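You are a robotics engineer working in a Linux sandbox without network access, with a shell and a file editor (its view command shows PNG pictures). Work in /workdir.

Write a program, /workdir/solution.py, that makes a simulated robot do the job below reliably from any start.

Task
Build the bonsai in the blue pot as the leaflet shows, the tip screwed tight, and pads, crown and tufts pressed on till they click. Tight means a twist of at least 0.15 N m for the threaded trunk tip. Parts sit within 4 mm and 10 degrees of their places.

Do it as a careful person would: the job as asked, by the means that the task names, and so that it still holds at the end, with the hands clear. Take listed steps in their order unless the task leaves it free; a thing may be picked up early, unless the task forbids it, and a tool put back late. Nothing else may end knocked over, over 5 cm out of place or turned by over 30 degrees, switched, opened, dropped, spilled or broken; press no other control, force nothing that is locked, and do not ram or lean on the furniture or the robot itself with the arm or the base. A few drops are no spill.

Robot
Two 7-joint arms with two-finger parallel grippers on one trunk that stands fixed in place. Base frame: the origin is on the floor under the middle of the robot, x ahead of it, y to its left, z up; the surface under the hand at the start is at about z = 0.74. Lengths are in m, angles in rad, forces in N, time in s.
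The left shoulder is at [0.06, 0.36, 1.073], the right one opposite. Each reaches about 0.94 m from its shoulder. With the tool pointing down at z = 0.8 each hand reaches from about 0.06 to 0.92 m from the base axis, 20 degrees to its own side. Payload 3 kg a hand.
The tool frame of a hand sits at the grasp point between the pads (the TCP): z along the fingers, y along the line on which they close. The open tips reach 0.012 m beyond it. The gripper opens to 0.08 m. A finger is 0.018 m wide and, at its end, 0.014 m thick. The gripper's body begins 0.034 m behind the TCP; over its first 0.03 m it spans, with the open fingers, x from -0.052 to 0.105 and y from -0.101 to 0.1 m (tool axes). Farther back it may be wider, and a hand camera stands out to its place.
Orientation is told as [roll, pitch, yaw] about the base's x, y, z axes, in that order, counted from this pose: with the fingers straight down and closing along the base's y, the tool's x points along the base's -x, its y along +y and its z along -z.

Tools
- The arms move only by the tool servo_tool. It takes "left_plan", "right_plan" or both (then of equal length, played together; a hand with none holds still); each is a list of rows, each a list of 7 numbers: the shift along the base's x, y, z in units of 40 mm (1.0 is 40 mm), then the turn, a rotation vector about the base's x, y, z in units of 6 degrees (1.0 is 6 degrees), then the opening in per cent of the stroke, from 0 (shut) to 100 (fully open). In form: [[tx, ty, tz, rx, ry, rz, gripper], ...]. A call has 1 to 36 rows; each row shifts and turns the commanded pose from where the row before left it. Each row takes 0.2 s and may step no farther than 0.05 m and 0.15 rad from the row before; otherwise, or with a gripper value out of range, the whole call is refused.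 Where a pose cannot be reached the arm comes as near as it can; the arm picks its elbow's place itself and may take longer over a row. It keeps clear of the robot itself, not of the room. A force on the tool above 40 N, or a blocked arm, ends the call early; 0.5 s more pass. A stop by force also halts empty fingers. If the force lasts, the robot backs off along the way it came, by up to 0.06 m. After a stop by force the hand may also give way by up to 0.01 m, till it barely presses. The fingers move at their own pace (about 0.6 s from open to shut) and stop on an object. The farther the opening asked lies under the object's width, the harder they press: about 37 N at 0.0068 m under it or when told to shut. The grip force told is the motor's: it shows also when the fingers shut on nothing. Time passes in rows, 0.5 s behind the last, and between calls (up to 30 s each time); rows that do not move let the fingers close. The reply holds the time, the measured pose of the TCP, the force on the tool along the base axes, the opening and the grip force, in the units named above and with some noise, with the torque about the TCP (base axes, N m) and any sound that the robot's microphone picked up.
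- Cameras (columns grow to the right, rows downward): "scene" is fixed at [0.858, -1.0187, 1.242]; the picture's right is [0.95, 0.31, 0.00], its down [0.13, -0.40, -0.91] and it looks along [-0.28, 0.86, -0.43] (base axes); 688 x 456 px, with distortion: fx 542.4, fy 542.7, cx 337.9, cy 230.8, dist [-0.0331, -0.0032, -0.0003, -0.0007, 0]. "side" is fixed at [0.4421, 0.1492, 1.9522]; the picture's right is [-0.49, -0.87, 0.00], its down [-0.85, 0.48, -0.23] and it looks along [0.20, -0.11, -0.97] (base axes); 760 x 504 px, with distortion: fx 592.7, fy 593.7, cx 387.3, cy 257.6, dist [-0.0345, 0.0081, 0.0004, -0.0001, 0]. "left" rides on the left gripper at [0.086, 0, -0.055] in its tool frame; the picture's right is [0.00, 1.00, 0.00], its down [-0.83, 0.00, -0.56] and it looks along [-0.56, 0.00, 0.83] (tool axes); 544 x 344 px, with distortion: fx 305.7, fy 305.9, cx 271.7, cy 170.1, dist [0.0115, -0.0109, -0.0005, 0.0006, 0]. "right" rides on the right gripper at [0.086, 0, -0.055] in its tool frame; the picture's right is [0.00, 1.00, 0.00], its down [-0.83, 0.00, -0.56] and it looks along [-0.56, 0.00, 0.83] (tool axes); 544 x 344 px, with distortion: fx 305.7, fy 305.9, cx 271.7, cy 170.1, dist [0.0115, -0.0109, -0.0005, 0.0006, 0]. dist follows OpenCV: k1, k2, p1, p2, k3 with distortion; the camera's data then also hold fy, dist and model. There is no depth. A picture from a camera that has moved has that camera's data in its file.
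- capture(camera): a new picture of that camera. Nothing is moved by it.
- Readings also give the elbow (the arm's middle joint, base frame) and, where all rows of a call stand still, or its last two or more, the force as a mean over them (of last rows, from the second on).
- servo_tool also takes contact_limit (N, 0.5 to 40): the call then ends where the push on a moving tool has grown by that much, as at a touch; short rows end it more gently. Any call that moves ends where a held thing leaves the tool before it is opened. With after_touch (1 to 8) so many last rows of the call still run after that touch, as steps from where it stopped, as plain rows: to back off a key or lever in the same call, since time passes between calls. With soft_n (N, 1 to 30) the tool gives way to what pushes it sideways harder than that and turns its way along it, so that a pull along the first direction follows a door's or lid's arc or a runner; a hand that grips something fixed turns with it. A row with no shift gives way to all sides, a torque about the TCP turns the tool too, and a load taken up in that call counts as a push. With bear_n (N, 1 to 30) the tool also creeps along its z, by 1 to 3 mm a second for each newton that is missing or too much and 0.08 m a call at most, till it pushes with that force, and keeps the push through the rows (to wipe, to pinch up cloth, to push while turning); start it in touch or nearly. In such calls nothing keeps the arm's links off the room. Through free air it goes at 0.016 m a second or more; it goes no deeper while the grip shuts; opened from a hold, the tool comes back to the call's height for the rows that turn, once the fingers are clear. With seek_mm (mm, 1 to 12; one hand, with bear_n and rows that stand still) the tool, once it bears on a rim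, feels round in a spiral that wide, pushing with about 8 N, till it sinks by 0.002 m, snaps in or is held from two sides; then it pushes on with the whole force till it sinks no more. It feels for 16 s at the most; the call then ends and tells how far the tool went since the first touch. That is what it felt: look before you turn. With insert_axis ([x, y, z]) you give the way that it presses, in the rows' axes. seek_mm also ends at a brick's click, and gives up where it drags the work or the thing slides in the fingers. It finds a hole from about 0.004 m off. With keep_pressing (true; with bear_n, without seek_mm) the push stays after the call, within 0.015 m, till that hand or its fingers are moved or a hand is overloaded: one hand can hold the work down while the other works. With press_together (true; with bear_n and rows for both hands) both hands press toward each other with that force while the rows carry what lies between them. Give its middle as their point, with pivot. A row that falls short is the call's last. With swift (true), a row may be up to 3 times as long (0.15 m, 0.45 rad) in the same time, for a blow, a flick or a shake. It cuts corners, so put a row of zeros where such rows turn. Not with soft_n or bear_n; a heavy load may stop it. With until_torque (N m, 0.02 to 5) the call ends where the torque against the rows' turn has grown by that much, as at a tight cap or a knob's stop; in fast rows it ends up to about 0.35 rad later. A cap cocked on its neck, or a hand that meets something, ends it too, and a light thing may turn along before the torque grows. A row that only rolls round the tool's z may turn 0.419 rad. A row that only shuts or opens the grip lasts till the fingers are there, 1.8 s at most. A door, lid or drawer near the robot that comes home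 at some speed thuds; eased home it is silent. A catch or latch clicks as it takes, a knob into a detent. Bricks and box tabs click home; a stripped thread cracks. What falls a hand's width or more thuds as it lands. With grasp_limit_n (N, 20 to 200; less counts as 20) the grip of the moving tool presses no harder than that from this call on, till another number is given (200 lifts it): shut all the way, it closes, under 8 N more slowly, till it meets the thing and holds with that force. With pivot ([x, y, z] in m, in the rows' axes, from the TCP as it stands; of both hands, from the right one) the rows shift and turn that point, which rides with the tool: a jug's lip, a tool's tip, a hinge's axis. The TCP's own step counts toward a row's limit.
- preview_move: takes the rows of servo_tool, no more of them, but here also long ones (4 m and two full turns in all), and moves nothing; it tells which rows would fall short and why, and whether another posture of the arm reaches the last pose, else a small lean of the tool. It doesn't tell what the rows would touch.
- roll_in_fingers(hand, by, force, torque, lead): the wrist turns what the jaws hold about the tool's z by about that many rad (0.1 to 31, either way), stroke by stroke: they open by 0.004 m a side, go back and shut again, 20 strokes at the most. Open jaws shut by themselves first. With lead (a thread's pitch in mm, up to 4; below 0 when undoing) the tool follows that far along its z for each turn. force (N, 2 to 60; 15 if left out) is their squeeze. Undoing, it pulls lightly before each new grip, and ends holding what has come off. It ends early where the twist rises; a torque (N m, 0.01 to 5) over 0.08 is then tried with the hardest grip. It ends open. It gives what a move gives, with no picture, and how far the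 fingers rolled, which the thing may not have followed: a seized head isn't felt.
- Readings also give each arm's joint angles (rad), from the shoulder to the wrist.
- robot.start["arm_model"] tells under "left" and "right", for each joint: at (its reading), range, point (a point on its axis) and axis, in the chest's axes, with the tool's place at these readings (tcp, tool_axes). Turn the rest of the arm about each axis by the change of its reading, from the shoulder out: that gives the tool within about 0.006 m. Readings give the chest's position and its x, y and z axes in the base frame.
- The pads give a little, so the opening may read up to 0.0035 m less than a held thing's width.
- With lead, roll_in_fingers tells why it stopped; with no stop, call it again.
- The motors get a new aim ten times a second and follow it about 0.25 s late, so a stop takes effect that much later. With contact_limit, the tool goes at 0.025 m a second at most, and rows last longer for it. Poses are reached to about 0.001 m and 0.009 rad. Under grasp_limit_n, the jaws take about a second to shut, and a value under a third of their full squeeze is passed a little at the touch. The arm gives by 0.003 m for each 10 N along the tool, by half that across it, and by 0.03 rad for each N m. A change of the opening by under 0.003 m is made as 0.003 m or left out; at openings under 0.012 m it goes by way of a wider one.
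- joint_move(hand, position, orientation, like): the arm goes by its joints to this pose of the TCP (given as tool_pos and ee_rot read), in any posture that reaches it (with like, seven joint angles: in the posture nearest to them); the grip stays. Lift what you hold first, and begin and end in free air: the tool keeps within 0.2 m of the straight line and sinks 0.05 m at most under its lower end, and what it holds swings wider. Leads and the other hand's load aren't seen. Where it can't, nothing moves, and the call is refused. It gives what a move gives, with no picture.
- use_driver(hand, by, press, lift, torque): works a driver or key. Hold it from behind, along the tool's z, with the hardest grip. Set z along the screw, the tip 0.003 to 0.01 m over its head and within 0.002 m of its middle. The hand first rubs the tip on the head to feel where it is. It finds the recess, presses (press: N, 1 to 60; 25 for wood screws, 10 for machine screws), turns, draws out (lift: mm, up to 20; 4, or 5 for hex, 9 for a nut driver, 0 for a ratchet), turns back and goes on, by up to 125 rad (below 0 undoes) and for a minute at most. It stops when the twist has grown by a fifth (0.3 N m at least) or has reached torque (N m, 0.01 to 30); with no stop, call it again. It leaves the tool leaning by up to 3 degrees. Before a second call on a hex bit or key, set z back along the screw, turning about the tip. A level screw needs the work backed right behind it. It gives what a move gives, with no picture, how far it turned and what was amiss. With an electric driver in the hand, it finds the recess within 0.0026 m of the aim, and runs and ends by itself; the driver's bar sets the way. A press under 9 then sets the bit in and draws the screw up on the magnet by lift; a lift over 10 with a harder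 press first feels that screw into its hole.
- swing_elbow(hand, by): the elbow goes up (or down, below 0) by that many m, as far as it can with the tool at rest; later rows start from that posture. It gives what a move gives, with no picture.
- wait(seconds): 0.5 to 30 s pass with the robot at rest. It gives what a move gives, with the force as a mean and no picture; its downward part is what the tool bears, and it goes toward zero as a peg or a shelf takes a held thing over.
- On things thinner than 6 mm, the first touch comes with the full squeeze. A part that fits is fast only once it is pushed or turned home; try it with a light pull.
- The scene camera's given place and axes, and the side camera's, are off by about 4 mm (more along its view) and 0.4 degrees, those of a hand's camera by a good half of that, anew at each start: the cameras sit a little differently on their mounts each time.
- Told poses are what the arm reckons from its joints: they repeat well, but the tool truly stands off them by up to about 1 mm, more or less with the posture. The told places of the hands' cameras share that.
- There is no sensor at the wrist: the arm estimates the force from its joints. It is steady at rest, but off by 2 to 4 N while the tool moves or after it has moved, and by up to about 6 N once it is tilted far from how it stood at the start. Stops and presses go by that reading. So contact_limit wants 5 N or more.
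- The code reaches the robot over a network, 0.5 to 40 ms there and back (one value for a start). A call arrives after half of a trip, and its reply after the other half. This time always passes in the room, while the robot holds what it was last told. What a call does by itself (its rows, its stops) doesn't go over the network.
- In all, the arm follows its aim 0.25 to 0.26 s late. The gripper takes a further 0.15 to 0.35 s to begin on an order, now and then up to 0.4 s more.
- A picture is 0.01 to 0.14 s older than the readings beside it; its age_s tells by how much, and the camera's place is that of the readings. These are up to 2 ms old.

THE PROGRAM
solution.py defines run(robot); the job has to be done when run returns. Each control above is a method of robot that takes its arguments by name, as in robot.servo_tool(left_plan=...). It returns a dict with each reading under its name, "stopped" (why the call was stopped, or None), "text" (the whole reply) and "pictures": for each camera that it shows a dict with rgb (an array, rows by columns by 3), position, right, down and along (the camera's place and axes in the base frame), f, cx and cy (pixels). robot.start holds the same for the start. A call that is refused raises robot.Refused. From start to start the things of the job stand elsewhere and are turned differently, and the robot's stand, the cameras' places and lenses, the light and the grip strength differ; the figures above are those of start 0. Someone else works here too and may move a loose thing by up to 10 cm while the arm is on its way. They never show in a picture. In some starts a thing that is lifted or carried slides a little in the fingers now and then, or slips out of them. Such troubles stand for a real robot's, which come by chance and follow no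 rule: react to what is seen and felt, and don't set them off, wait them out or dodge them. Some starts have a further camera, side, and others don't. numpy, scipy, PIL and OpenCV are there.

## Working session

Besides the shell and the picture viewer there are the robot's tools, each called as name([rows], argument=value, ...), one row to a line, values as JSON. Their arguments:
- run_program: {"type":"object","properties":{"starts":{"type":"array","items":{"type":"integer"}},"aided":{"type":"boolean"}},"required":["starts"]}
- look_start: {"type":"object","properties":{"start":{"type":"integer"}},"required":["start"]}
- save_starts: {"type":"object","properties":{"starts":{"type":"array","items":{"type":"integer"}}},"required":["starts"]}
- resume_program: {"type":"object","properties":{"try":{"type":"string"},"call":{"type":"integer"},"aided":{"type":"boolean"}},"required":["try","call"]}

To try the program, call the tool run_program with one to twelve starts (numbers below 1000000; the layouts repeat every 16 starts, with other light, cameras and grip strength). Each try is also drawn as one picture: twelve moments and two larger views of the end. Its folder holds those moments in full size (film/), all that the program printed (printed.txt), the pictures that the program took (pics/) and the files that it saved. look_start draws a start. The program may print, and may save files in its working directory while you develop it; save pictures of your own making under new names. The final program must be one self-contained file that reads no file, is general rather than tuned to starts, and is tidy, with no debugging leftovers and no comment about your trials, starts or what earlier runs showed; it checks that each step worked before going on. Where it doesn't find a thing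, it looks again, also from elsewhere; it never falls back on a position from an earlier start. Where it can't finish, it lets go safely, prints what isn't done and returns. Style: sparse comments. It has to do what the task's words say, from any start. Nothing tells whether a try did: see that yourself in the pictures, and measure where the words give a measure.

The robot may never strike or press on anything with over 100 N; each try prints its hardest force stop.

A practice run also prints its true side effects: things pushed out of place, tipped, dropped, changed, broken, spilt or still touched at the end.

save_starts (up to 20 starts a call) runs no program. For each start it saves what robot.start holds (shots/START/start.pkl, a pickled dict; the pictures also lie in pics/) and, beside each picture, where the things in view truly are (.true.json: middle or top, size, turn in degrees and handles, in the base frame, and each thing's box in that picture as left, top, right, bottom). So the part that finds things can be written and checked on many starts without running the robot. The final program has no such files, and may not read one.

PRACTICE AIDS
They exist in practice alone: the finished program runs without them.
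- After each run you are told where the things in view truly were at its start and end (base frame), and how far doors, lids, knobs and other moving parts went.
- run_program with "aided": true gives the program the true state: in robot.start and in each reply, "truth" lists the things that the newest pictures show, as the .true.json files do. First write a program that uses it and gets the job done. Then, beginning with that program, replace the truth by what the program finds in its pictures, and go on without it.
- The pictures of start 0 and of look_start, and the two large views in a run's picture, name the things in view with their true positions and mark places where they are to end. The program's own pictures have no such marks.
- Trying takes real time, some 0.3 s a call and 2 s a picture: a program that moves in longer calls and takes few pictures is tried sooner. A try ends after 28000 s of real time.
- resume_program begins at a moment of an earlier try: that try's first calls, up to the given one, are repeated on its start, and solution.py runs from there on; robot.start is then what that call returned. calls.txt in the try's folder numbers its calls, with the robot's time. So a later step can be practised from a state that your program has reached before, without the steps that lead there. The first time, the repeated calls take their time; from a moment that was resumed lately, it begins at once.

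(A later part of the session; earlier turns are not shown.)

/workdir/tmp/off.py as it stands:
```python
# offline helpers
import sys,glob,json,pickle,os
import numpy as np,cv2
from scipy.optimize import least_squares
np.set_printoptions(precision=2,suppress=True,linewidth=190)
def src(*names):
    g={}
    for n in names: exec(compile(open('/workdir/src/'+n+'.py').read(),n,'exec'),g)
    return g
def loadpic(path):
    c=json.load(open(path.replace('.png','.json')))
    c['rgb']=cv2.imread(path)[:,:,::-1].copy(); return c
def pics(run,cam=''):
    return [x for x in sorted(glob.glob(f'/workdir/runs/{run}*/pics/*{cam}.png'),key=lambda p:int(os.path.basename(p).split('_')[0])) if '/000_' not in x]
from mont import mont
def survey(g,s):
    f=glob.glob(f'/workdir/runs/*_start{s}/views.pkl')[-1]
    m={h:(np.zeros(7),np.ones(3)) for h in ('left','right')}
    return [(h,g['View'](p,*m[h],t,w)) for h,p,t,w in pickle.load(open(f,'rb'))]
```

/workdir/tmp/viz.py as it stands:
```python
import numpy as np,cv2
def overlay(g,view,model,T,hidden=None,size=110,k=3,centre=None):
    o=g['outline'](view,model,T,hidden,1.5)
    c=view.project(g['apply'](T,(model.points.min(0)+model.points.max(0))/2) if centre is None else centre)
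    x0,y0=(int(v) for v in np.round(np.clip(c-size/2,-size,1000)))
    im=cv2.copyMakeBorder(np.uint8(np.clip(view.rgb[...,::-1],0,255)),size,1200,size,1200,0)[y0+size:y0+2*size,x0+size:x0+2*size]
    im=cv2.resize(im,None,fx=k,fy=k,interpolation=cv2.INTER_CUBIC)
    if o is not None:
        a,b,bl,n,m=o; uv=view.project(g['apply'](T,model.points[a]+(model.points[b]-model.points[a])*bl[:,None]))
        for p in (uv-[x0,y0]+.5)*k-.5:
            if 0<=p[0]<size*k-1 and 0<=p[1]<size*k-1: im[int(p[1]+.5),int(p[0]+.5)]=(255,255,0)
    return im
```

```bash
cd /workdir; sed -n 1,320p src/i_*.py
```

```text
# ---------------------------------------------------------------- the job

SURVEY = [(0.40, 0.42, -22), (0.58, 0.42, -18), (0.62, 0.42, 12), (0.62, 0.24, 12), (0.62, 0.08, -15), (0.40, 0.10, -22)]
SURVEY_HEIGHT = 0.34
NEAR_POT = 0.3
AWKWARD = 2.0  # a plan's cost above which shifting the pot is worth while
POT_LEEWAY = 0.04
THREAD_LEAD, THREAD_TURN, TIGHT = 1.5, 27, 0.18  # mm, rad, N m
ATTEMPTS = 8


class Builder:
    def __init__(self, robot):
        readings = dict(robot.start)
        self.hands = [Hand(robot, name, readings) for name in HANDS]
        self.bench, self.steps = Bench(), leaflet_steps()
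        self.pot_home = None
        for hand in self.hands:
            hand.off_limits = self.other(hand).parked_balls()

    # -- getting about

    def other(self, hand):
        return self.hands[hand is self.hands[0]]

    def park(self, hand):
        if norm(difference(hand.tool, hand.home)) > 0.02:
            hand.travel(hand.home, self.bench.balls(), self.bench.floor)

    def move(self, hand, goal):
        self.park(self.other(hand))
        hand.travel(goal, self.bench.balls(), self.bench.floor)

    # -- looking

    def survey(self):
        views = {hand: [] for hand in self.hands}
        for hand in self.hands:
            hand.opening = OPEN
            for x, y, pitch in SURVEY:
                self.move(hand, facing((x, hand.side * y, self.bench.floor + SURVEY_HEIGHT), 0, pitch))
                views[hand].append(hand.look())
            hand.gain[:] = 1 / table_colour(views[hand])
        return sum(views.values(), [])

    def look_round(self, hand, point, distance, count):
        """Pictures of a point from reachable poses that differ as much as they can."""
        bench, sight = self.bench, apply(hand.camera, UP * distance)
        tools = [facing((0, 0, 0), yaw, pitch) for yaw in range(0, 360, 20) for pitch in (-35, -15, 10)]
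        tools = np.array([shifted(T, point - apply(T, sight)) for T in tools])
        costs = hand.rate(tools, OPEN, bench.balls() + [0, 0, 0, 0.015], bench.floor + 0.08, 0)
        tools, chosen = tools[costs < max(0.6, np.sort(costs)[2 * count])], []
        while len(chosen) < min(count, len(tools)):
            chosen.append(max(tools, key=lambda T: min(norm(difference(T, U)[3:]) for U in chosen or tools[:1])))
        views = []
        for T in sorted(chosen, key=lambda T: hand.chain.solve(T[None])[0][0, 6]):
            self.move(hand, T)
            views.append(hand.look())
        return views

    def calibrate(self, survey):
        """Learns how the hand cameras really sit, from pictures of the pot and of the fingers."""
        bench, mounts = self.bench, [hand.mount for hand in self.hands]
        views = sum((self.look_round(hand, apply(bench.pot, UP * 0.1), 0.235, 4) for hand in self.hands[::-1]), [])
        views += [view for view in survey if view.inside(view.project(bench.pot[:3, 3]), 30)]
        model, hidden, pot = bench.pot_model(), bench.masks(views), bench.pot
        for fingers in (False, True):
            pot = fit_pose(model, pot, views, doubt(0.005, 0.003, 0.003, 0.05), (8, 8, 6, 4, 3, 2), hidden, mounts, fingers).T
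        if sum(fit_pose(model, pot, [view], np.full(6, 1e-4), (2,), [mask]).belied(0.4)
               for view, mask in zip(views, hidden)) > 1:
            for mount in mounts:
                mount[:] = 0
            raise Trouble("the pot moved while it was looked at")
        bench.floor = pot[2, 3]
        bench.pot = self.pot_home = pose(yawed(heading(pot[:3, 0])), pot[:3, 3])

    def take_stock(self):
        """Finds the pot and all loose parts afresh."""
        bench, views = self.bench, self.survey()
        bench.map_fixtures(views)
        if not bench.find_pot(views):
            raise Trouble("the pot was not found")
        if self.pot_home is None:
            self.calibrate(views)
        wanted, closer = Counter(step.kind for step in self.steps if step not in bench.built), []
        bench.find_parts(views, wanted)
        if wanted - bench.count():
            closer = sum((self.look_round(hand, apply(bench.pot, UP * 0.09), 0.25, 4) for hand in self.hands[::-1]), [])
            self.refit_pot(closer)
            bench.find_parts(views + closer, wanted)
        for part in [part for part in bench.loose if not part.sure and part.kind not in (*SECTIONS, "tip")]:
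            self.inspect(part)
        for kind in wanted - bench.count() if closer else ():
            self.search_pot(kind, closer)

    def inspect(self, part):
        """Looks closely at which way up a part lies."""
        bench, middle = self.bench, apply(part.T, middle_of(part.kind))
        views = self.look_round(self.hands[int(middle[1] < 0)], middle, 0.19, 3)
        if views:
            fit = fit_posture(part.kind, [middle], views, bench.masks(views, bench.pot_bodies()))
            part.sure, xy = tilt_of(fit.T) < 0.2, fit.T[:2, 3]
            part.T = resting(part.kind, xy, bench.floor_at(xy)) if part.sure else fit.T
            if fit.share() < 0.35:
                bench.loose.remove(part)

    def search_pot(self, kind, views):
        """Looks on the pot for a part that is missing from the table; it may have dropped into its place."""
        bench, step = self.bench, self.steps[len(self.bench.built)]
        if kind == step.kind and kind not in LEAFY:
            bench.built.append(step)
            if self.sits(step, views, 0.002, step.entry * (kind == "tip")):
                return
            bench.built.remove(step)
        fit = bench.find_perched(kind, views)
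        if fit.share() > 0.55:
            bench.loose.append(Part(kind, fit.T, perched=True))

    def refit_part(self, part, views):
        bench, T = self.bench, part.T
        free = part.kind in SECTIONS or part.perched or tilt_of(T) > 0.1
        spread = doubt(0.004, 0.003, 0.06, 0.1) if free else doubt(0.004, 0.0005, 0.005, 0.001)
        hidden = bench.masks(views, bench.tree_bodies() if part.perched else bench.pot_bodies())
        fit = fit_pose(MODELS[part.kind], T, views, spread, (10, 6, 4, 3), hidden)
        if fit.belied(0.25 if part.kind in HOLLOWS else 0.45):
            raise Trouble(f"the {part.kind} is not where it was")
        part.T = fit.T if part.kind in SECTIONS else untwisted(fit.T, T)

    def refit_pot(self, views):
        bench = self.bench
        fit = fit_pose(bench.pot_model(), bench.pot, views, doubt(0.0015, 0.0004, 0.001, 0.015), (8, 5, 3, 2),
                       bench.masks(views))
        if fit.latest > 80 and fit.belied(0.33):
            raise Trouble("the pot is not where it was")
        bench.pot = pose(yawed(heading(fit.T[:3, 0])), [*fit.T[:2, 3], bench.floor])
        return fit.T

    def refit_built(self, step, pot, views, across=0.0007, height=0.0007):
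        """Fits a built part; of a section it notes how it is turned on the rod."""
        model, hidden = self.bench.pot_model(step), self.bench.masks(views)
        starts = [pot @ step.place @ pose(yawed(yaw)) for yaw in (0, -0.05, 0.05)] if step.kind in SECTIONS else [pot @ step.seat]
        fit = fit_best(model, starts, views, hidden, doubt(across, height, 0.006, 0.03), (8, 5, 3, 2))
        if step.kind in SECTIONS and fit.share(BARK) > 0.45:
            step.askew = np.clip(difference(fit.T, pot @ step.place)[5], -0.08, 0.08)
        return fit

    def refit_seat(self, step, views):
        """The pose of a step's seat as these pictures show it."""
        pot = self.refit_pot(views)
        if step.on is not None:
            fit = self.refit_built(step.on, pot, views)
            pot = fit.T @ inverse(step.on.seat) if fit.share() > 0.4 else pot
        return pot @ step.seat

    @staticmethod
    def fit_held(hand, start, view):
        kind = hand.part.kind
        spread = [0.003, 0.001, 0.003, 0.02, 0.08, 0.02] if kind in SECTIONS else [0.003, 0.001, 0.003, 0.01, 0.05, 0.01]
        search = [view.from_tool()], None, np.array(spread), (14, 10, 6, 4, 3)
        fit = fit_best(MODELS[kind], [start], *search)
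        if fit.belied(0.7):
            slides = [shifted(pose(turn([0, sag, 0])) @ start, -hand.tool[2, :3] * drop * MM)
                      for drop in (-5, 0, 5, 10, 15) for sag in ((0, -0.17, 0.17) if kind in SECTIONS else (0,))]
            slid = fit_best(MODELS[kind], slides, *search)
            fit = slid if slid.share() > fit.share() + 0.1 else fit
        if fit.belied(0.4):
            raise Trouble(f"the {kind} has shifted in the fingers")
        return fit.T if kind in SECTIONS else untwisted(fit.T, start)

    def gauge_rock(self, hand):
        """A rock shows best between the fingers; the table that it still stands on tells its distance."""
        hand.seen = self.fit_held(hand, hand.hold, hand.look())
        at, up = hand.seen[:3, 3], hand.tool[2, :3]
        sight = at - hand.camera[:3, 3]
        hand.hold[:3, 3] = at + sight * (up @ (hand.hold[:3, 3] - at)) / (up @ sight)

    def refit_hold(self, hand, view):
        """Corrects the held part's pose; a round part's uneven outline only tells how far it has slid."""
        seen = self.fit_held(hand, hand.seen, view)
        if hand.part.kind in SECTIONS:
            hand.hold = hand.seen = seen
        elif norm(difference(seen, hand.seen)[:3]) > (0.0045 if hand.part.kind in HOLLOWS else 0.0023):
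            hand.hold, hand.seen = seen @ inverse(hand.seen) @ hand.hold, seen
        view.load = hand.part.kind, hand.hold

    # -- planning

    def ahead(self, part, step):
        """The obstacles as they will be when the step's turn comes."""
        bench, index = self.bench, self.steps.index(step)
        gone = {step.kind for step in self.steps[len(bench.built):index]} - {step.kind for step in self.steps[index:]}
        return bench.balls([part] + [other for other in bench.loose if other.kind in gone], self.steps[:index])

    def at_part(self, part, balls):
        return Visit(equivalents(part.kind, part.T), balls, self.bench.floor)

    def at_seat(self, step, balls, pot=None):
        seat = (self.bench.pot if pot is None else pot) @ step.seat
        return Visit(equivalents(step.kind, seat), balls, self.bench.floor, PLAY_TO_LEAVE, step.entry)

    def plan(self, part, step, enough=0.0):
        balls, options = self.ahead(part, step), [] if part.astray else holds(part.kind, step.entry)
        return plan_carry(self.hands, options, self.at_part(part, balls), self.at_seat(step, balls), enough=enough)

    def plan_alone(self, part, pot=None, enough=0.0):
        """How to pick a part up if no other lay about."""
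        balls = self.bench.balls(self.bench.loose, pot=pot)
        return plan_carry(self.hands, holds(part.kind), self.at_part(part, balls), enough=enough)

    def serves(self, pot, thing):
        """Whether a part can be picked up, or a step's seat be reached with ease, with the pot standing so."""
        if isinstance(thing, Part):
            return self.plan_alone(thing, pot, enough=9) is not None
        balls = self.bench.balls(self.bench.loose, self.steps[:self.steps.index(thing)], pot)
        plan = plan_carry(self.hands, holds(thing.kind, thing.entry), self.at_seat(thing, balls, pot), enough=AWKWARD)
        return plan is not None and plan.cost < AWKWARD

    def first_serving(self, pots, things):
        for pot in pots:
            failed = next((thing for thing in things if not self.serves(pot, thing)), None)
            if failed is None:
                return pot
            things = [failed] + [thing for thing in things if thing is not failed]
        return None

    # -- carrying

    def take(self, part, plan):
        """Picks the part up; False where the closer look shows that the plan won't do."""
        hand, hold, bench, views = plan.hand, plan.hold, self.bench, []
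        part.T, hand.opening = plan.start, hold.width + PLAY_TO_PICK
        self.move(hand, shifted(part.T @ inverse(hold.T), UP * HIGH))
        for height in (LOW, 0.03):
            views.append(hand.look())
            self.refit_part(part, views)
            tool = part.T @ inverse(hold.T)
            if not hand.clears(tool, bench.balls([part]), bench.floor):
                return False
            hand.settle(shifted(tool, UP * height))
        if hand.feel(tool) > 0.003:
            bench.snags = np.vstack([bench.snags, hand.fingertips()])
            raise Trouble(f"the fingers met something beside the {part.kind}")
        hand.settle(tool)
        hand.jaws(0)
        if not min(hold.width, GRIPS[part.kind][1] * MM) - 0.009 < hand.width < hold.width + 0.003:
            hand.jaws(hold.width + PLAY_TO_PICK)
            raise Trouble(f"the grip missed the {part.kind}")
        hand.part, hand.hold, hand.gripped = part, inverse(hand.tool) @ part.T, hand.width
        hand.hold[1, 3] = hold.T[1, 3]
        bench.loose.remove(part)
        hand.seen = hand.hold
        if part.kind in HOLLOWS:
            self.gauge_rock(hand)
        bench.snags = bench.snags[:0]
        rod = apply(bench.pot, np.r_[ROD, STUD_TOP] * MM) - part.T[:3, 3]
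        hand.rise(0.04 + max(rod[2], 0) * (norm(rod[:2]) < 0.01), 0.008)
        return True

    @staticmethod
    def let_go(hand):
        hand.jaws(hand.width + PLAY_TO_LEAVE + 0.003)
        hand.part = None

    def set_down(self, hand, goal):
        part, tool = hand.part, goal @ inverse(hand.hold)
        self.move(hand, shifted(tool, UP * LOW))
        spare = hand_height(tool[None], hand.width)[0] - self.bench.floor - 0.001
        hand.feel(shifted(tool, -UP * min(0.004 if part.astray else 0.001, spare)))
        hand.check_load()
        part.sure, part.perched = not part.astray, False
        part.T = grounded(part.kind, hand.tool @ hand.hold, self.bench.floor)
        self.bench.loose.append(part)
        self.let_go(hand)
        hand.rise(LOW, 0.01)

    def move_aside(self, part, step=None):
        """Takes a part to a free spot, given a step to one from which it can go to its seat; tells whether it did."""
        bench, kind, balls = self.bench, part.kind, self.bench.balls([part])
        spots = Visit(bench.free_spots(part, part.next_tilt), balls, bench.floor, PLAY_TO_LEAVE)
        plan = len(spots.poses) and plan_carry(self.hands, holds(kind), self.at_part(part, balls), spots)
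        if plan and step and not part.astray:
            served = spots.poses[np.isfinite(spots.costs(plan.hand, plan.hold))]
            later = self.ahead(part, step)
            starts = Visit(np.vstack([equivalents(kind, T)[:36:9] for T in served]), later, bench.floor)
            onward = plan_carry(self.hands, holds(kind, step.entry), starts, self.at_seat(step, later))
            if onward:
                spots.poses = equivalents(kind, onward.start)
                plan = plan_carry(self.hands, holds(kind), self.at_part(part, balls), spots) or plan
            elif norm(plan.goal[:2, 3] - part.T[:2, 3]) < 0.12:
                return False
        if plan and self.take(part, plan):
            self.set_down(plan.hand, plan.goal)
            if part.next_tilt or kind in SECTIONS or not part.sure:
                self.take_stock()
        return bool(plan)

    def free_up(self, part, step):
        """Moves the part to a better spot, or else a neighbour out of its way; tells whether it did."""
        if self.move_aside(part, step):
            return True
        plan = self.plan_alone(part)
        for other in self.bench.loose[:] if plan else ():
            visit = Visit(plan.start[None], placed(other.T, BALLS[other.kind]), self.bench.floor)
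            if other is not part and np.isinf(visit.costs(plan.hand, plan.hold)[0]) and self.move_aside(other):
                return True
        return False

    def shift_pot(self, goal):
        """Clears the way, lifts the bare pot a little by its rod and sets it down at the goal."""
        bench, swept = self.bench, self.bench.swept(goal)
        bench.reserved = np.vstack([bench.reserved, swept])
        for _ in range(8):
            if not any(map(self.move_aside, bench.in_way(swept))):
                break
        plan = plan_carry(self.hands, pot_holds(), *(Visit(T[None], bench.fixtures, bench.floor) for T in (bench.pot, goal)))
        if bench.in_way(swept) or not plan:
            return
        hand, hold = plan.hand, inverse(plan.hold.T)
```

```bash
cd /workdir; sed -n 321,620p src/i_*.py
```

```text
        hand.opening = 0.03
        self.move(hand, shifted(bench.pot @ hold, UP * LOW))
        self.refit_pot([hand.look()])
        hand.settle(shifted(bench.pot @ hold, UP * LOW))
        hand.feel(bench.pot @ hold)
        hand.jaws(0)
        if not 0.003 < hand.width < ROD_WIDTH + 0.002:
            raise Trouble("the grip missed the pot's rod")
        hand.rise(0.008, CREEP)
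        way, start = difference(goal, bench.pot), bench.pot
        hand.follow(*((shifted(nudged(start, way * t) @ hold, UP * 0.008), SLOW) for t in np.linspace(0.1, 1, 10)),
                    (goal @ hold, CREEP))
        bench.pot = nudged(goal, difference(hand.tool, goal @ hold) * [1, 1, 0, 0, 0, 1])
        hand.jaws(0.03)
        hand.rise(LOW, 0.01)
        self.refit_pot([hand.look()])

    def place_pot(self):
        """Shifts the bare pot where it bars a part or has a seat out of reach; it ends close to where it stood."""
        bench = self.bench
        for part in [part for part in bench.loose if bench.distance(part) < NEAR_POT]:
            if not self.serves(bench.pot, part):
                spot = self.first_serving(bench.pot_spots(bench.pot, (POT_LEEWAY, 0.08, 0.12)), [part])
                if spot is not None:
                    self.shift_pot(spot)
                    for _ in range(3):
                        if bench.distance(part) > NEAR_POT or part.T[0, 3] < bench.pot[0, 3] or not self.free_up(part, None):
                            break
        near_home = norm(bench.pot[:3, 3] - self.pot_home[:3, 3]) < POT_LEEWAY + 0.004
        stay = bench.pot if near_home else self.pot_home
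        things = [step for step in self.steps if step.kind not in SECTIONS] + [
            part for part in bench.loose if bench.distance(part) < NEAR_POT and part.T[0, 3] > bench.pot[0, 3] - 0.05]
        spot = self.first_serving([stay], things)
        if spot is None:
            spot = self.first_serving(bench.pot_spots(self.pot_home, (POT_LEEWAY,)), things)
        spot = stay if spot is None else spot
        if spot is not bench.pot:
            self.shift_pot(spot)
        bench.reserved = bench.reserved[:0]

    def make_room(self):
        """Rights the parts that have tumbled, and moves aside those that the growing tree would hem in."""
        bench = self.bench
        for _ in range(6):
            if not any(self.free_up(part, None) for part in bench.loose[:] if part.astray):
                break
        for step in {step.kind: step for step in self.steps[len(bench.built) + 1:]}.values():
            for part in bench.parts(step.kind):
                for _ in range(4):
                    if part not in bench.loose or self.plan(part, step, enough=9) or not self.free_up(part, step):
                        break

    def fetch(self, step):
        """Picks up a part for the step, moving it or its neighbours aside where one grasp won't do."""
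        for _ in range(6):
            parts = self.bench.parts(step.kind)[:3]
            if not parts:
                raise Trouble(f"no {step.kind} was found")
            part, plan = next(((part, plan) for part in parts for plan in [self.plan(part, step)] if plan), (None, None))
            if plan and self.take(part, plan):
                return plan
            if not plan and not any(self.free_up(part, step) for part in parts):
                break
        self.bench.snags = self.bench.snags[:0]
        raise Trouble(f"no grasp takes the {step.kind} to its place")

    # -- assembling

    def bring(self, step, plan):
        """Takes the held part to just above its entry; returns the part's pose when seated."""
        hand, bench, views = plan.hand, self.bench, []
        self.move(hand, shifted(plan.goal @ inverse(hand.hold), UP * (step.entry + HIGH)))
        for height in (LOW, 0.014):
            views.append(hand.look())
            self.refit_hold(hand, views[-1])
            seat = self.refit_seat(step, views)
            goal = seat if step.kind in SECTIONS else untwisted(seat, plan.goal)
            if not hand.clears(shifted(goal @ inverse(hand.hold), UP * (plan.hold.drop + 0.002)), bench.balls(), bench.floor):
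                raise Trouble(f"this hold of the {step.kind} leaves the hand no room")
            hand.settle(shifted(goal @ inverse(hand.hold), UP * (step.entry + height)))
        return goal

    @staticmethod
    def lower(hand, goal, by):
        """Lowers the held part till it touches or is `by` above the goal; returns its height above the goal."""
        if height_over(hand, goal) > by:
            hand.feel(shifted(hand.aim, UP * (by - height_over(hand, goal))))
        hand.check_load()
        return height_over(hand, goal)

    def seat_rock(self, hand, step, goal):
        """Feels for the hollow, always next to the deepest spot so far."""
        def sink(offset):
            hand.rise(0.003)
            hand.settle(shifted(goal @ inverse(hand.hold), offset * MM + UP * (step.entry + 0.006)))
            return self.lower(hand, goal, -0.003)

        untried = [np.zeros(3), *ring(0, 0, 0, 2, 6), *ring(0, 0, 0, 3.8, 12), *ring(0, 0, 0, 5.6, 18)]
        deepest, offsets, heights = untried[0], [], []
        while len(heights) < 7 or len(heights) < 22 and np.ptp(heights) < 0.0055:
            offsets.append(untried.pop(np.linalg.norm(untried - deepest, axis=1).argmin()))
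            heights.append(sink(offsets[-1]))
            if heights[-1] < 0.003:
                return True
            deepest = offsets[np.argmin(heights + 0.0002 * np.linalg.norm(offsets, axis=1))]
        return np.ptp(heights) > 0.004 and sink(deepest) < max(heights) - 0.004

    def press_on(self, hand, step, goal):
        hand.clicked = False
        self.lower(hand, goal, -0.002)
        for force in (19, 24, 29):
            if not hand.clicked and height_over(hand, goal) > -0.008:
                hand.check_load()
                hand.press(force, seek=6 * (height_over(hand, goal) > 0.004))
        return hand.clicked or hand.feel(shifted(hand.tool, UP * 0.012)) > 0.005

    def thread(self, hand, step, goal, drop):
        for _ in range(3):
            if self.lower(hand, goal, drop or -0.002) < drop + 0.003:
                return True
            hand.press(9, seek=3)
        return False

    def stand_tip(self, hand, step, goal):
        if self.lower(hand, goal, 0.003) > step.entry - 0.0025:
            hand.press(8, seek=3)
        return -0.002 < height_over(hand, goal) < step.entry - 0.0025

    def screw_tip(self, step):
        bench, opening = self.bench, 0.04
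        tools = shifted(bench.pot @ step.seat, UP * 0.004) @ YAWS @ inverse(pose(DOWNWARD, UP * 0.017))
        costs = [hand.rate(tools, opening + 0.005, bench.balls(), bench.floor, HIGH) for hand in self.hands]
        hand, cost = min(zip(self.hands, costs), key=lambda pair: np.sort(pair[1])[:18].clip(0, 3).sum())
        tool = tools[cost.argmin()]
        hand.opening = opening
        self.move(hand, shifted(tool, UP * LOW))
        tool[:2, 3] = self.refit_seat(step, [hand.look()])[:2, 3]
        hand.settle(shifted(tool, UP * 0.03))
        hand.feel(tool)
        hand.settle(tool)
        hand.jaws(0)
        if not 0.02 < hand.width < 0.029:
            bench.built.remove(step)
            raise Trouble("the tip is not on the stud")
        turned = 0.0
        for squeeze in (26, 26, 35, 50, 50):
            for _ in range(3):
                reply = hand.note(hand.robot.roll_in_fingers(hand=hand.name, by=max(THREAD_TURN + 3 - turned, 8),
                                                             lead=THREAD_LEAD, torque=TIGHT + 0.04))
                turned += reply["fingers rolled"]
                if reply["stopped"] or turned > THREAD_TURN:
                    break
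            stops = 0
            for torque in (TIGHT + 0.1, TIGHT, TIGHT, TIGHT):
                if stops < 2:
                    hand.jaws(opening)
                    hand.turn_wrist(hand.chain.range[6].mean())
                    stops += hand.twist(torque, squeeze)
            hand.opening = opening
            hand.play([np.zeros(6)], grasp_limit_n=200)
            hand.turn_wrist(hand.chain.range[6].mean())
            if stops == 2:
                hand.rise(LOW)
                return hand
        raise Trouble("the tip did not get tight")

    def insert(self, plan, step, goal):
        """Puts the held part home; tells whether it went."""
        if step.kind in SECTIONS:
            return self.thread(plan.hand, step, goal, plan.hold.drop)
        way = self.seat_rock if step.kind in HOLLOWS else self.stand_tip if step.kind == "tip" else self.press_on
        return way(plan.hand, step, goal)

    def place(self, step):
        step.askew = 0.0
        plan = self.fetch(step)
        hand = plan.hand
        for _ in range(3):
            goal = self.bring(step, plan)
            home = self.insert(plan, step, goal)
            if home:
                self.let_go(hand)
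                self.bench.built.append(step)
            left_at = hand.tool
            hand.rise(max(step.entry - height_over(hand, goal), 0) + LOW, 0.01)
            if home:
                return hand, left_at
        raise Trouble(f"the {step.name} did not go home")

    def straighten(self, hand, step, grip):
        """Swings a section back to the middle of its play by the pad just put on it."""
        section, rod, opening = step.on, apply(self.bench.pot, np.r_[ROD, 0] * MM), hand.opening
        for _ in range(3):
            views = [hand.look()]
            self.refit_built(section, self.refit_pot(views), views)
            if abs(section.askew) * norm(grip[:2, 3] - rod[:2]) < 0.002:
                return
            hand.settle(shifted(grip, UP * 0.02))
            if hand.feel(grip) < 0.003:
                hand.jaws(0)
                hand.feel(swung(grip, rod, -section.askew))
                grip, section.askew = hand.tool, 0.0
                hand.jaws(opening)
            hand.rise(step.entry + LOW, 0.01)

    def sits(self, step, views, across, above=0.0):
        """Whether the pictures show a built part in its place, or at most that far above it."""
        pot = self.refit_pot(views)
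        fit = self.refit_built(step, pot, views, across, 0.004)
        miss = difference(fit.T, pot @ step.seat)[:3]
        miss[2] -= np.clip(miss[2], 0, above + 0.0025 * (step.kind in SECTIONS))
        return fit.share() > 0.55 and norm(miss) < 0.0035

    def confirm(self, hand, step):
        """Checks that a part sits in its place, in doubt also from elsewhere."""
        views, seat = [hand.look()], (self.bench.pot @ step.seat)[:3, 3]
        if not self.sits(step, views, 0.0007) and not self.sits(step, self.look_round(hand, seat, 0.2, 3) + views, 0.002):
            if step.kind != "tip":
                self.bench.built.remove(step)
            raise Trouble(f"the {step.name} does not sit in its place")

    def do(self, step):
        if step not in self.bench.built:
            hand, left_at = self.place(step)
            if step.kind == "pad":
                self.straighten(hand, step, left_at)
            elif step.kind in HOLLOWS or step.kind in SECTIONS:
                self.confirm(hand, step)
        if step.kind == "tip":
            self.confirm(self.screw_tip(step), step)

    def free_hands(self):
        """Backs both hands out and lays down what they still hold."""
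        bench = self.bench
        for hand in self.hands:
            if hand.lost:
                hand.part = None
            if not hand.part and not hand.opening:
                hand.opening = max(hand.width + 0.01, 0.03)
                hand.play([np.zeros(6)], grasp_limit_n=200)
            if hand.tool[2, 3] < bench.floor + 0.26:
                hand.rise(bench.floor + 0.26 - hand.tool[2, 3])
            if hand.part:
                part = hand.part
                spots = np.vstack([bench.free_spots(part, tilt, near) for near in (STAGE, (0.55, 0.4 * hand.side))
                                   for tilt in {0.0, part.next_tilt}])
                costs = hand.rate(spots @ inverse(hand.hold), hand.width + 0.01, bench.balls(), bench.floor, LOW)
                try:
                    self.set_down(hand, spots[costs.argmin()])
                except Trouble:
                    hand.feel(shifted(hand.tool, UP * (bench.floor + 0.012 - hand.tool[2, 3])))
                    self.let_go(hand)
                    hand.rise(0.25)

    def attempt(self, step, fresh):
        """Tries a step till it is done, taking stock after each trouble; tells whether it is."""
        for _ in range(ATTEMPTS):
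            try:
                if not fresh:
                    self.free_hands()
                    self.take_stock()
                    if not self.bench.built:
                        self.place_pot()
                    self.make_room()
                self.do(step)
                return True
            except Exception as trouble:
                print(f"{step.name}: {trouble}")
                fresh = False
        return False

    def build(self):
        done = 0
        while done < len(self.steps) and self.attempt(self.steps[done], fresh=done > 0):
            done += 1
        try:
            self.free_hands()
            for hand in self.hands:
                self.park(hand)
        except Exception as trouble:
            print(f"While withdrawing: {trouble}")
        missing = [step.name for step in self.steps[done:]]
        print("Not done: " + ", ".join(missing) if missing else "The bonsai is built.")


def height_over(hand, goal):
    return (hand.tool @ hand.hold)[2, 3] - goal[2, 3]


def run(robot):
    Builder(robot).build()
```

```bash
cd /workdir; cat tmp/dev.py; cat tmp/sim.py; grep -n '>>\|^!!!\|\] pot \[' runs/039_start100/log.txt | grep -v confirm | cut -c1-200 | head -60; grep 'loose' runs/039_start100/log.txt | head -3 | cut -c1-900
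```

```text
# ================================================================ DEV
import time as _time, pickle as _pickle
np.set_printoptions(precision=1, suppress=True, linewidth=200)
_R = {'calls': 0, 'states': {}}
_LOG = open("log.txt", "w")
def _log(*a):
    print(f"[{_R['r'].get('t', 0):.0f}|{_time.process_time():.0f}|c{_R['calls']}]", *a, flush=True, file=_LOG)
def _p(T): return f"{T[:3, 3] * 1e3} z{T[:3, 2].round(2).tolist()} h{np.degrees(heading(T[:3, 0])):.1f}"
def _d(A, B):
    d = difference(A, B); return f"{d[:3] * 1e3}mm {np.degrees(d[3:])}deg"
def _wrap(cls, name, after):
    f = getattr(cls, name)
    def g(self, *a, **k):
        return after(f, self, *a, **k)
    setattr(cls, name, g)
class _Count:
    def __init__(s, r): s.r = r; s.start = r.start; s.Refused = r.Refused
    def __getattr__(s, k):
        f = getattr(s.r, k)
        def g(**a):
            _R['calls'] += 1
            return f(**a)
        return g
def _init(f, self, robot):
    f(self, _Count(robot)); _R['r'] = self.hands[0].readings; _R['b'] = self; _R['n'] = 0
_wrap(Builder, '__init__', _init)
def _note(f, self, reply):
    st = str(reply['stopped'])
    if (reply['stopped'] and 'changed by as' not in st) or reply.get('heard') or 'fingers rolled' in reply:
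        _log('   ', self.name, 'stopped:', st[:150], '| heard', reply.get('heard'), 'F', reply[self.name + '_force'], 'w', reply[self.name + '_gripper_width'], 'z', reply[self.name + '_tool_pos'][2],
             [(k[-12:], v) for k, v in reply.items() if 'went' in k or 'rolled' in k])
    return f(self, reply)
_wrap(Hand, 'note', _note)
def _look(f, self):
    pic = self.robot.capture(camera=self.name)["pictures"][self.name]
    v = self.view(pic); _R['n'] += 1; v.n = _R['n']
    _R.setdefault('views', {})[v.n] = (self.name, {k: x for k, x in pic.items() if k != 'rgb'}, self.mount.copy(), self.gain.copy(), v.tool, v.width, v.load)
    return v
_wrap(Hand, 'look', _look)
_fit = fit_pose
_fb = fit_best
def fit_best(model, starts, views, hidden, spread, reaches=(5, 3, 2)):
    tag, _R['tag'] = _R.get('tag'), None
    try: fit = _fb(model, starts, views, hidden, spread, reaches)
    finally: _R['tag'] = tag
    _rec(model, starts[0], views, fit); return fit
def fit_pose(model, start, views, *a, **k):
    return _rec(model, start, views, _fit(model, start, views, *a, **k))
def _rec(model, start, views, fit):
    if _R.get('tag'):
        _log('  ', _R['tag'], [v.n for v in views], _d(fit.T, start), f"share {fit.share():.2f} n{len(fit.seen)} last {fit.seen[-fit.latest:].mean() if fit.latest else 0:.2f} n{fit.latest}")
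        _R.setdefault('fits', []).append((_R['tag'], [v.n for v in views], model.points.astype('f4'), model.pieces, start, fit.T))
    return fit
def _tag(name):
    def w(f, self, *a, **k):
        _R['tag'] = name
        try: return f(self, *a, **k)
        finally: _R['tag'] = None
    return w
def _insp(f, self, part):
    f(self, part); _log('inspect', part.kind, _p(part.T), part.sure, part in self.bench.loose, _R['n'])
_wrap(Builder, 'inspect', _insp)
def _perch(f, self, kind, views):
    fit = f(self, kind, views); _log('perched', kind, [v.n for v in views], _p(fit.T), f'{fit.share():.2f} n{len(fit.seen)}')
    _R.setdefault('fits', []).append(('perch', [v.n for v in views], MODELS[kind].points, MODELS[kind].pieces, fit.T, fit.T)); return fit
_wrap(Bench, 'find_perched', _perch)
for _n in ('refit_part', 'refit_pot', 'refit_built'): _wrap(Builder, _n, _tag(_n[6:]))
_fh = Builder.fit_held
Builder.fit_held = staticmethod(lambda *a: _tag('held')(lambda s, *a: _fh(*a), None, *a))
def _state(self):
    b = self.bench
    return _pickle.dumps((dict(b.__dict__, loose=[(p.kind, p.T) for p in b.loose], built=len(b.built)), self.pot_home,
                          [(h.mount, h.gain, h.aim, h.opening) for h in self.hands]))
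def _stock(f, self):
    f(self); b = self.bench
    _log('pot', _p(b.pot), 'mounts', [(h.mount * 1e3) for h in self.hands])
    _log('loose', len(b.loose), [(p.kind, *(p.T[:2, 3] * 1e3).round().astype(int).tolist(), round(np.degrees(tilt_of(p.T)))) for p in b.loose])
    _R['states'][_R['calls']] = _state(self)
    if 'bench' not in _R:
        _R['bench'] = _pickle.dumps((dict(b.__dict__, loose=[(p.kind, p.T) for p in b.loose], built=[]), {k: v for k, v in self.hands[0].robot.start.items() if k != 'pictures'}))
        open('bench.pkl', 'wb').write(_R['bench'])
_wrap(Builder, 'take_stock', _stock)
def _take(f, self, part, p):
    T = p.hold.T
    _log('plan', part.kind, p.hand.name, f"cost {p.cost:.2f} lean {np.degrees(np.arctan2(-T[0, 2], -T[2, 2])):.0f} w {p.hold.width * 1e3:.0f} at {apply(T, grip_point(part.kind)) * 1e3} drop {p.hold.drop * 1e3:.0f}", 'from', _p(p.start @ inverse(T)), 'to', _p(p.goal @ inverse(T)))
    r = f(self, part, p)
    _log('  took' if r else '  REPLAN', part.kind, 'w', p.hand.width, 'grip', p.hand.readings[p.hand.name + '_finger_force'])
    return r
_wrap(Builder, 'take', _take)
def _say(name, text):
    def w(f, self, *a, **k):
        _log('>>', name, text(self, *a)); return f(self, *a, **k)
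    _wrap(Builder, name, w)
_say('move_aside', lambda s, p, *a: (p.kind, p.T[:2, 3] * 1e3))
_say('shift_pot', lambda s, T: _d(T, s.bench.pot))
_say('make_room', lambda s: '')
_say('confirm', lambda *a: '')
_say('straighten', lambda *a: '')
_wrap(Hand, 'raise_elbow', lambda f, s: (lambda q, c: (f(s), _R['calls'] > c + 1 and _log('    elbow', _R['calls'] - c, s.name, q.round(2).tolist(), s.joints.round(2).tolist())))(s.joints, _R['calls']))
_lower = Builder.lower
def _lw(hand, goal, by):
    h = _lower(hand, goal, by); _R['goal'] = goal
    _log(f'  lowered to {h * 1e3:.1f} (asked {by * 1e3:.0f}) off', _d(hand.tool @ hand.hold, goal), 'F', hand.readings[hand.name + '_force'], 'w', hand.width); return h
Builder.lower = staticmethod(_lw)
def _press(f, self, force, seek=0):
    f(self, force, seek); _log(f'  pressed {force} seek {seek} off', _d(self.tool @ self.hold, _R['goal']), 'F', self.readings[self.name + '_force'], 'w', self.width)
_wrap(Hand, 'press', _press)
def _do(f, self, step):
    _log('==', self.steps.index(step), step.name); _R['states'][_R['calls']] = _state(self); f(self, step)
_wrap(Builder, 'do', _do)
_print = print
def print(*a, **k):
    _print(*a, **k)
    if 'file' not in k:
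        _print('!!!', *a, file=_LOG, flush=True)
        import sys, traceback
        if sys.exc_info()[0] not in (None, Trouble): _print(traceback.format_exc(), file=_LOG, flush=True)
def _rt(f, self, tools, goal):
    try: f(self, tools, goal)
    finally:
        q = self.chain.solve(goal[None])[0][0]
        if np.abs(q - self.joints).max() > 0.8 or norm(difference(self.tool, goal)[:3]) > 0.003:
            _log('    travel', self.name, _d(self.tool, goal), 'ik', q.round(2).tolist(), 'real', self.joints.round(2).tolist())
_wrap(Hand, 'run_through', _rt)
_run = run
def _dump(): _pickle.dump({k: _R.get(k) for k in ('views', 'fits', 'states')}, open('dev.pkl', 'wb'))
def run(robot):
    try: _run(robot)
    finally: _dump()
def _resume(robot, folder, call):
    start = _pickle.load(open(f'/workdir/runs/{folder}/bench.pkl', 'rb'))[1]
    start['pictures'] = _pickle.load(open('/workdir/shots/0/start.pkl', 'rb'))['pictures']
    d, home, hs = _pickle.loads(_pickle.load(open(f'/workdir/runs/{folder}/dev.pkl', 'rb'))['states'][call])
    class R:
        def __getattr__(s, k): return getattr(robot, k)
    r = R(); r.start = start
    B = Builder(r)
    B.hands[0].readings.update(robot.start)
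    b = B.bench; b.__dict__.update(d); b.loose = [Part(*p) for p in d['loose']]; b.built = B.steps[:d['built']]; B.pot_home = home; b.map_obstacles()
    for h, (m, g, aim, o) in zip(B.hands, hs):
        h.mount[:] = m; h.gain[:] = g; h.aim = aim; h.opening = o; h.camera = pose(np.array([[0, 1, 0], [-.8305, 0, -.557], [-.557, 0, .8305]]).T, [.086, 0, -.055])
    _R['calls'] = call; _R['bench'] = 1
    open('bench.pkl', 'wb').write(open(f'/workdir/runs/{folder}/bench.pkl', 'rb').read())
    return B
# dry run of the planning logic on recorded benches
from off import *
import time
g=src('a_base','b_models','c_view','d_arm','e_hand','f_find','g_bench','h_plan','i_job'); globals().update(g)
RUNS={0:'019_start0',3:'021_start3',7:'021_start7',15:'023_start63',**{s%16:f'022_start{s}' for s in (49,50,52,53,54,56,57,58,59,60,61,62)},69:'030_start69',71:'030_start71',79:'030_start79'}
def load(run):
    d,start=pickle.load(open(glob.glob(f'/workdir/runs/{run}*/bench.pkl')[-1],'rb'))
    start['pictures']=pickle.load(open('/workdir/shots/0/start.pkl','rb'))['pictures']
    class R: pass
    R.start=start; B=Dry(R); b=B.bench; b.__dict__.update(d); b.loose=[Part(*p) for p in d['loose'] if not(p[0]=='tuft' and p[1][1,3]>.55)]
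    for p in b.loose:
        if p.kind=='tip': p.T=grounded('tip',p.T,b.floor_at(p.T[:2,3]))
    b.map_obstacles(); B.pot_home=b.pot
    return B
class Dry(Builder):
    def take(s,part,plan):
        plan.hand.part=part; plan.hand.hold=plan.hold.T; s.bench.loose.remove(part); s.last=plan; return True
    def set_down(s,hand,goal):
        p=hand.part; s.out.append(f'[{p.kind} {(p.T[:2,3]*1e3).round()}->{(goal[:2,3]*1e3).round()} {s.last.cost:.1f}]'); p.T=goal; s.bench.loose.append(p); hand.part=None
    def take_stock(s): pass
    def shift_pot(s,goal):
        b=s.bench; sw=b.swept(goal); b.reserved=np.vstack([b.reserved,sw])
        for _ in range(8):
            if not any(map(s.move_aside,b.in_way(sw))): break
        if b.in_way(sw): s.out.append('[POT BLOCKED]'); return
        d=difference(goal,b.pot); s.out.append(f'[POT {(d[:2]*1e3).round()} {np.degrees(d[5]):.0f}]'); b.pot=goal
if __name__=='__main__':
  for L in map(int,sys.argv[1:]):
    t=time.time(); B=load(RUNS[L]); B.out=[]
    B.place_pot(); B.out.append(f'({time.time()-t:.0f}s)'); B.make_room(); B.out.append(f'({time.time()-t:.0f}s)')
    for s in B.steps:
        try: p=B.fetch(s); B.out.append(f'{s.kind[:3]}{p.hand.name[0].upper()}{p.cost:.1f}')
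        except Trouble as e: B.out.append(f'FAIL {e}')
        B.bench.built.append(s)
    print(L,f'{time.time()-t:.0f}s',' '.join(B.out),flush=True)
2:[85|10|c50] pot [745.6  69.2 740. ] z[0.0, 0.0, 1.0] h-90.0 mounts [array([ 0.1, -0.1, -1.5,  3.5, -3.7, -1.8,  4.2]), array([ 2.1, -1.6,  1.3,  1.3,  6.4, -2.8,  0.2])]
4:[85|34|c50] >> shift_pot [-34.6  20.    0. ]mm [  0.   0. -20.]deg
5:[85|34|c50] >> move_aside ('tuft', array([600. ,  27.5]))
10:[137|35|c65] >> move_aside ('blue', array([648.2, 266.7]))
16:[195|45|c106] pot [745.1  68.8 740.5] z[0.0, 0.0, 1.0] h-89.9 mounts [array([ 0.1, -0.1, -1.5,  3.5, -3.7, -1.8,  4.2]), array([ 2.1, -1.6,  1.3,  1.3,  6.4, -2.8,  0.2])]
20:[224|45|c117] >> move_aside ('tip', array([862.3,  -1.3]))
21:[224|64|c117] >> shift_pot [-1.9  2.6  0. ]mm [0. 0. 0.]deg
24:[258|64|c129] >> make_room 
25:[258|71|c129] >> move_aside ('white', array([848.6, 426.3]))
31:[344|90|c176] pot [788.   67.5 740. ] z[-0.0, 0.0, 1.0] h-108.5 mounts [array([ 0.1, -0.1, -1.5,  3.5, -3.7, -1.8,  4.2]), array([ 2.1, -1.6,  1.3,  1.3,  6.4, -2.8,  0.2])]
33:[344|93|c176] >> move_aside ('tip', array([865.5,  -1.8]))
178:[804|166|c435] >> move_aside ('tip', array([865.5,  -1.8]))
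179:!!! tip: no grasp takes the tip to its place
182:[844|175|c467] pot [786.9  67.8 740.1] z[0.0, 0.0, 1.0] h-107.7 mounts [array([ 0.1, -0.1, -1.5,  3.5, -3.7, -1.8,  4.2]), array([ 2.1, -1.6,  1.3,  1.3,  6.4, -2.8,  0.2])]
184:[844|175|c467] >> make_room 
186:[844|181|c467] >> move_aside ('tip', array([865.8,  -0.6]))
187:!!! tip: no grasp takes the tip to its place
193:[948|194|c521] pot [787.   67.9 740. ] z[0.0, 0.0, 1.0] h-107.8 mounts [array([ 0.1, -0.1, -1.5,  3.5, -3.7, -1.8,  4.2]), array([ 2.1, -1.6,  1.3,  1.3,  6.4, -2.8,  0.2])]
195:[948|194|c521] >> make_room 
197:[948|199|c521] >> move_aside ('tip', array([864.8,  -0.3]))
198:!!! tip: no grasp takes the tip to its place
199:[990|208|c548] pot [786.8  67.9 740.4] z[0.0, 0.0, 1.0] h-107.7 mounts [array([ 0.1, -0.1, -1.5,  3.5, -3.7, -1.8,  4.2]), array([ 2.1, -1.6,  1.3,  1.3,  6.4, -2.8,  0.2])]
201:[990|208|c548] >> make_room 
203:[990|214|c548] >> move_aside ('tip', array([867.5,   0.8]))
204:!!! tip: no grasp takes the tip to its place
205:[1038|222|c574] pot [786.7  67.7 740.4] z[0.0, 0.0, 1.0] h-107.7 mounts [array([ 0.1, -0.1, -1.5,  3.5, -3.7, -1.8,  4.2]), array([ 2.1, -1.6,  1.3,  1.3,  6.4, -2.8,  0.2])]
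207:[1038|222|c574] >> make_room 
209:[1038|228|c574] >> move_aside ('tip', array([863. ,   2.3]))
210:!!! tip: no grasp takes the tip to its place
213:[1134|240|c620] pot [787.1  67.9 740. ] z[0.0, 0.0, 1.0] h-107.8 mounts [array([ 0.1, -0.1, -1.5,  3.5, -3.7, -1.8,  4.2]), array([ 2.1, -1.6,  1.3,  1.3,  6.4, -2.8,  0.2])]
215:[1134|240|c620] >> make_room 
217:[1134|246|c620] >> move_aside ('tip', array([865.1,   0. ]))
218:!!! tip: no grasp takes the tip to its place
220:[1182|256|c650] pot [786.7  67.5 740.3] z[-0.0, 0.0, 1.0] h-107.6 mounts [array([ 0.1, -0.1, -1.5,  3.5, -3.7, -1.8,  4.2]), array([ 2.1, -1.6,  1.3,  1.3,  6.4, -2.8,  0.2])]
222:[1182|256|c650] >> make_room 
224:[1182|262|c650] >> move_aside ('tip', array([863.1,   2.5]))
225:!!! tip: no grasp takes the tip to its place
226:[1231|272|c677] pot [786.6  67.9 740.4] z[0.0, 0.0, 1.0] h-107.7 mounts [array([ 0.1, -0.1, -1.5,  3.5, -3.7, -1.8,  4.2]), array([ 2.1, -1.6,  1.3,  1.3,  6.4, -2.8,  0.2])]
228:[1231|272|c677] >> make_room 
230:[1231|278|c677] >> move_aside ('tip', array([863.7,   3.2]))
231:!!! tip: no grasp takes the tip to its place
232:!!! Not done: tip, pad on the red section, pad on the red section, pad on the yellow section, pad on the yellow section, pad on the blue section, pad on the blue section, pad on the white section,
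[85|10|c50] loose 20 [('crown', 630, -220, 0), ('pad', 913, -230, 0), ('pad', 725, -133, 0), ('pad', 833, -110, 0), ('pad', 793, -423, 0), ('pad', 668, -340, 0), ('pad', 538, -140, 0), ('pad', 543, -360, 0), ('pad', 555, -55, 0), ('tuft', 600, 27, 0), ('tuft', 523, 165, 0), ('red', 570, 349, 1), ('yellow', 532, 536, 7), ('blue', 648, 267, 13), ('white', 848, 426, 1), ('orange', 754, 544, 1), ('tip', 861, -1, 112), ('small rock', 639, -30, 0), ('medium rock', 550, 89, 0), ('large rock', 600, 148, 0)]
[195|45|c106] loose 20 [('crown', 630, -220, 0), ('pad', 725, -133, 0), ('pad', 833, -110, 0), ('pad', 913, -230, 0), ('pad', 793, -423, 0), ('pad', 668, -340, 0), ('pad', 555, -55, 0), ('pad', 538, -140, 0), ('pad', 543, -360, 0), ('tuft', 523, 5, 0), ('tuft', 523, 165, 0), ('red', 570, 349, 1), ('yellow', 533, 536, 7), ('blue', 597, -101, 9), ('white', 849, 426, 1), ('orange', 754, 543, 0), ('tip', 862, -1, 112), ('small rock', 639, -30, 0), ('medium rock', 549, 87, 0), ('large rock', 600, 146, 0)]
[344|90|c176] loose 20 [('crown', 630, -223, 0), ('pad', 725, -133, 0), ('pad', 833, -110, 0), ('pad', 538, -140, 0), ('pad', 913, -230, 0), ('pad', 668, -340, 0), ('pad', 555, -55, 0), ('pad', 543, -360, 0), ('pad', 793, -423, 0), ('tuft', 523, 5, 0), ('tuft', 523, 165, 0), ('red', 570, 349, 0), ('yellow', 533, 536, 7), ('blue', 597, -101, 9), ('white', 565, -212, 0), ('orange', 754, 543, 1), ('tip', 866, -2, 111), ('small rock', 639, -30, 0), ('medium rock', 549, 88, 0), ('large rock', 596, 143, 0)]
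```

```bash
cd /workdir; ls runs/039_start100 runs/039_start100/film; cat tmp/ov.py; cat tmp/crop.py
```

```text
runs/039_start100:
bench.pkl
calls.txt
dev.pkl
film
film.png
log.txt
pics
printed.txt
solution.py

runs/039_start100/film:
00_0s.png
01_28s.png
02_73s.png
03_134s.png
04_193s.png
05_256s.png
06_398s.png
07_509s.png
08_706s.png
09_872s.png
10_1134s.png
11_1249s.png
# ov.py size k cols run [tag:]n ... : overlay the last fit (with that tag) that ends with view n
from off import *
from viz import overlay
g=src('a_base','b_models','c_view','d_arm','e_hand','f_find','g_bench','h_plan'); globals().update(g)
def views(run):
    D=pickle.load(open(glob.glob(f'/workdir/runs/{run}*/dev.pkl')[-1],'rb')); P=pics(run); V=D['views']
    P=P[len(P)-len(V):]
    def get(n):
        h,meta,*rest=V[n]; meta=dict(meta); meta['rgb']=cv2.imread(P[n-1])[:,:,::-1]; v=View(meta,*rest); v.n=n; return v
    return get,D['fits']
def model(pts,pieces):
    m=Model.__new__(Model); m.points,m.pieces=pts.astype(float),pieces; return m
if __name__=='__main__':
  ims=[];lab=[]; size=int(sys.argv[1]); k=int(sys.argv[2]); cols=int(sys.argv[3])
  for a in sys.argv[4:]:
    if 'start' in a: get,fits=views(a); continue
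    t,_,n=a.rpartition(':'); n=int(n); v=get(n)
    if t=='raw': ims.append(np.uint8(v.rgb[...,::-1])); lab.append(a); continue
    tag,ns,pts,pieces,start,T=[f for f in fits if f[1][-1]==n and (not t or f[0]==t)][-1]
    v=v.from_tool() if tag=='held' else v
    if size: ims.append(overlay(g,v,model(pts,pieces),T,None,size,k,apply(T,[0,0,.015])))
    else: ims.append(overlay(g,v,model(pts,pieces),T,None,544,k,v.camera[:3,3]+v.rays([[272,272]])[0])[:344*k])
    lab.append(f'{tag} {n}')
  mont(ims,cols,labels=lab)
from ov import *
def crops(run,things,n=6,px=180,first=1):
    get,fits=views(run); D=pickle.load(open(f'/workdir/runs/{run}/dev.pkl','rb')); ims=[];lab=[]
    allv=[get(k) for k in D['views'] if k>=first]
    for p,nm,size in things:
        p=np.array(p); vs=[v for v in allv if v.inside(v.project(p),15) and not v.mask()[tuple(np.int32(v.project(p))[::-1])]]
        vs.sort(key=lambda v:norm(v.camera[:3,3]-p))
        for v in vs[:n]:
            s=int(size*305/norm(v.camera[:3,3]-p))
            ims.append(cv2.resize(cv2.getRectSubPix(np.uint8(v.rgb[...,::-1]),(s,s),tuple(v.project(p))),(px,px),interpolation=cv2.INTER_CUBIC)); lab.append(f'{nm} {v.n}')
        while len(ims)%n: ims.append(ims[-1]*0); lab.append('')
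    mont(ims,n,labels=lab)
```

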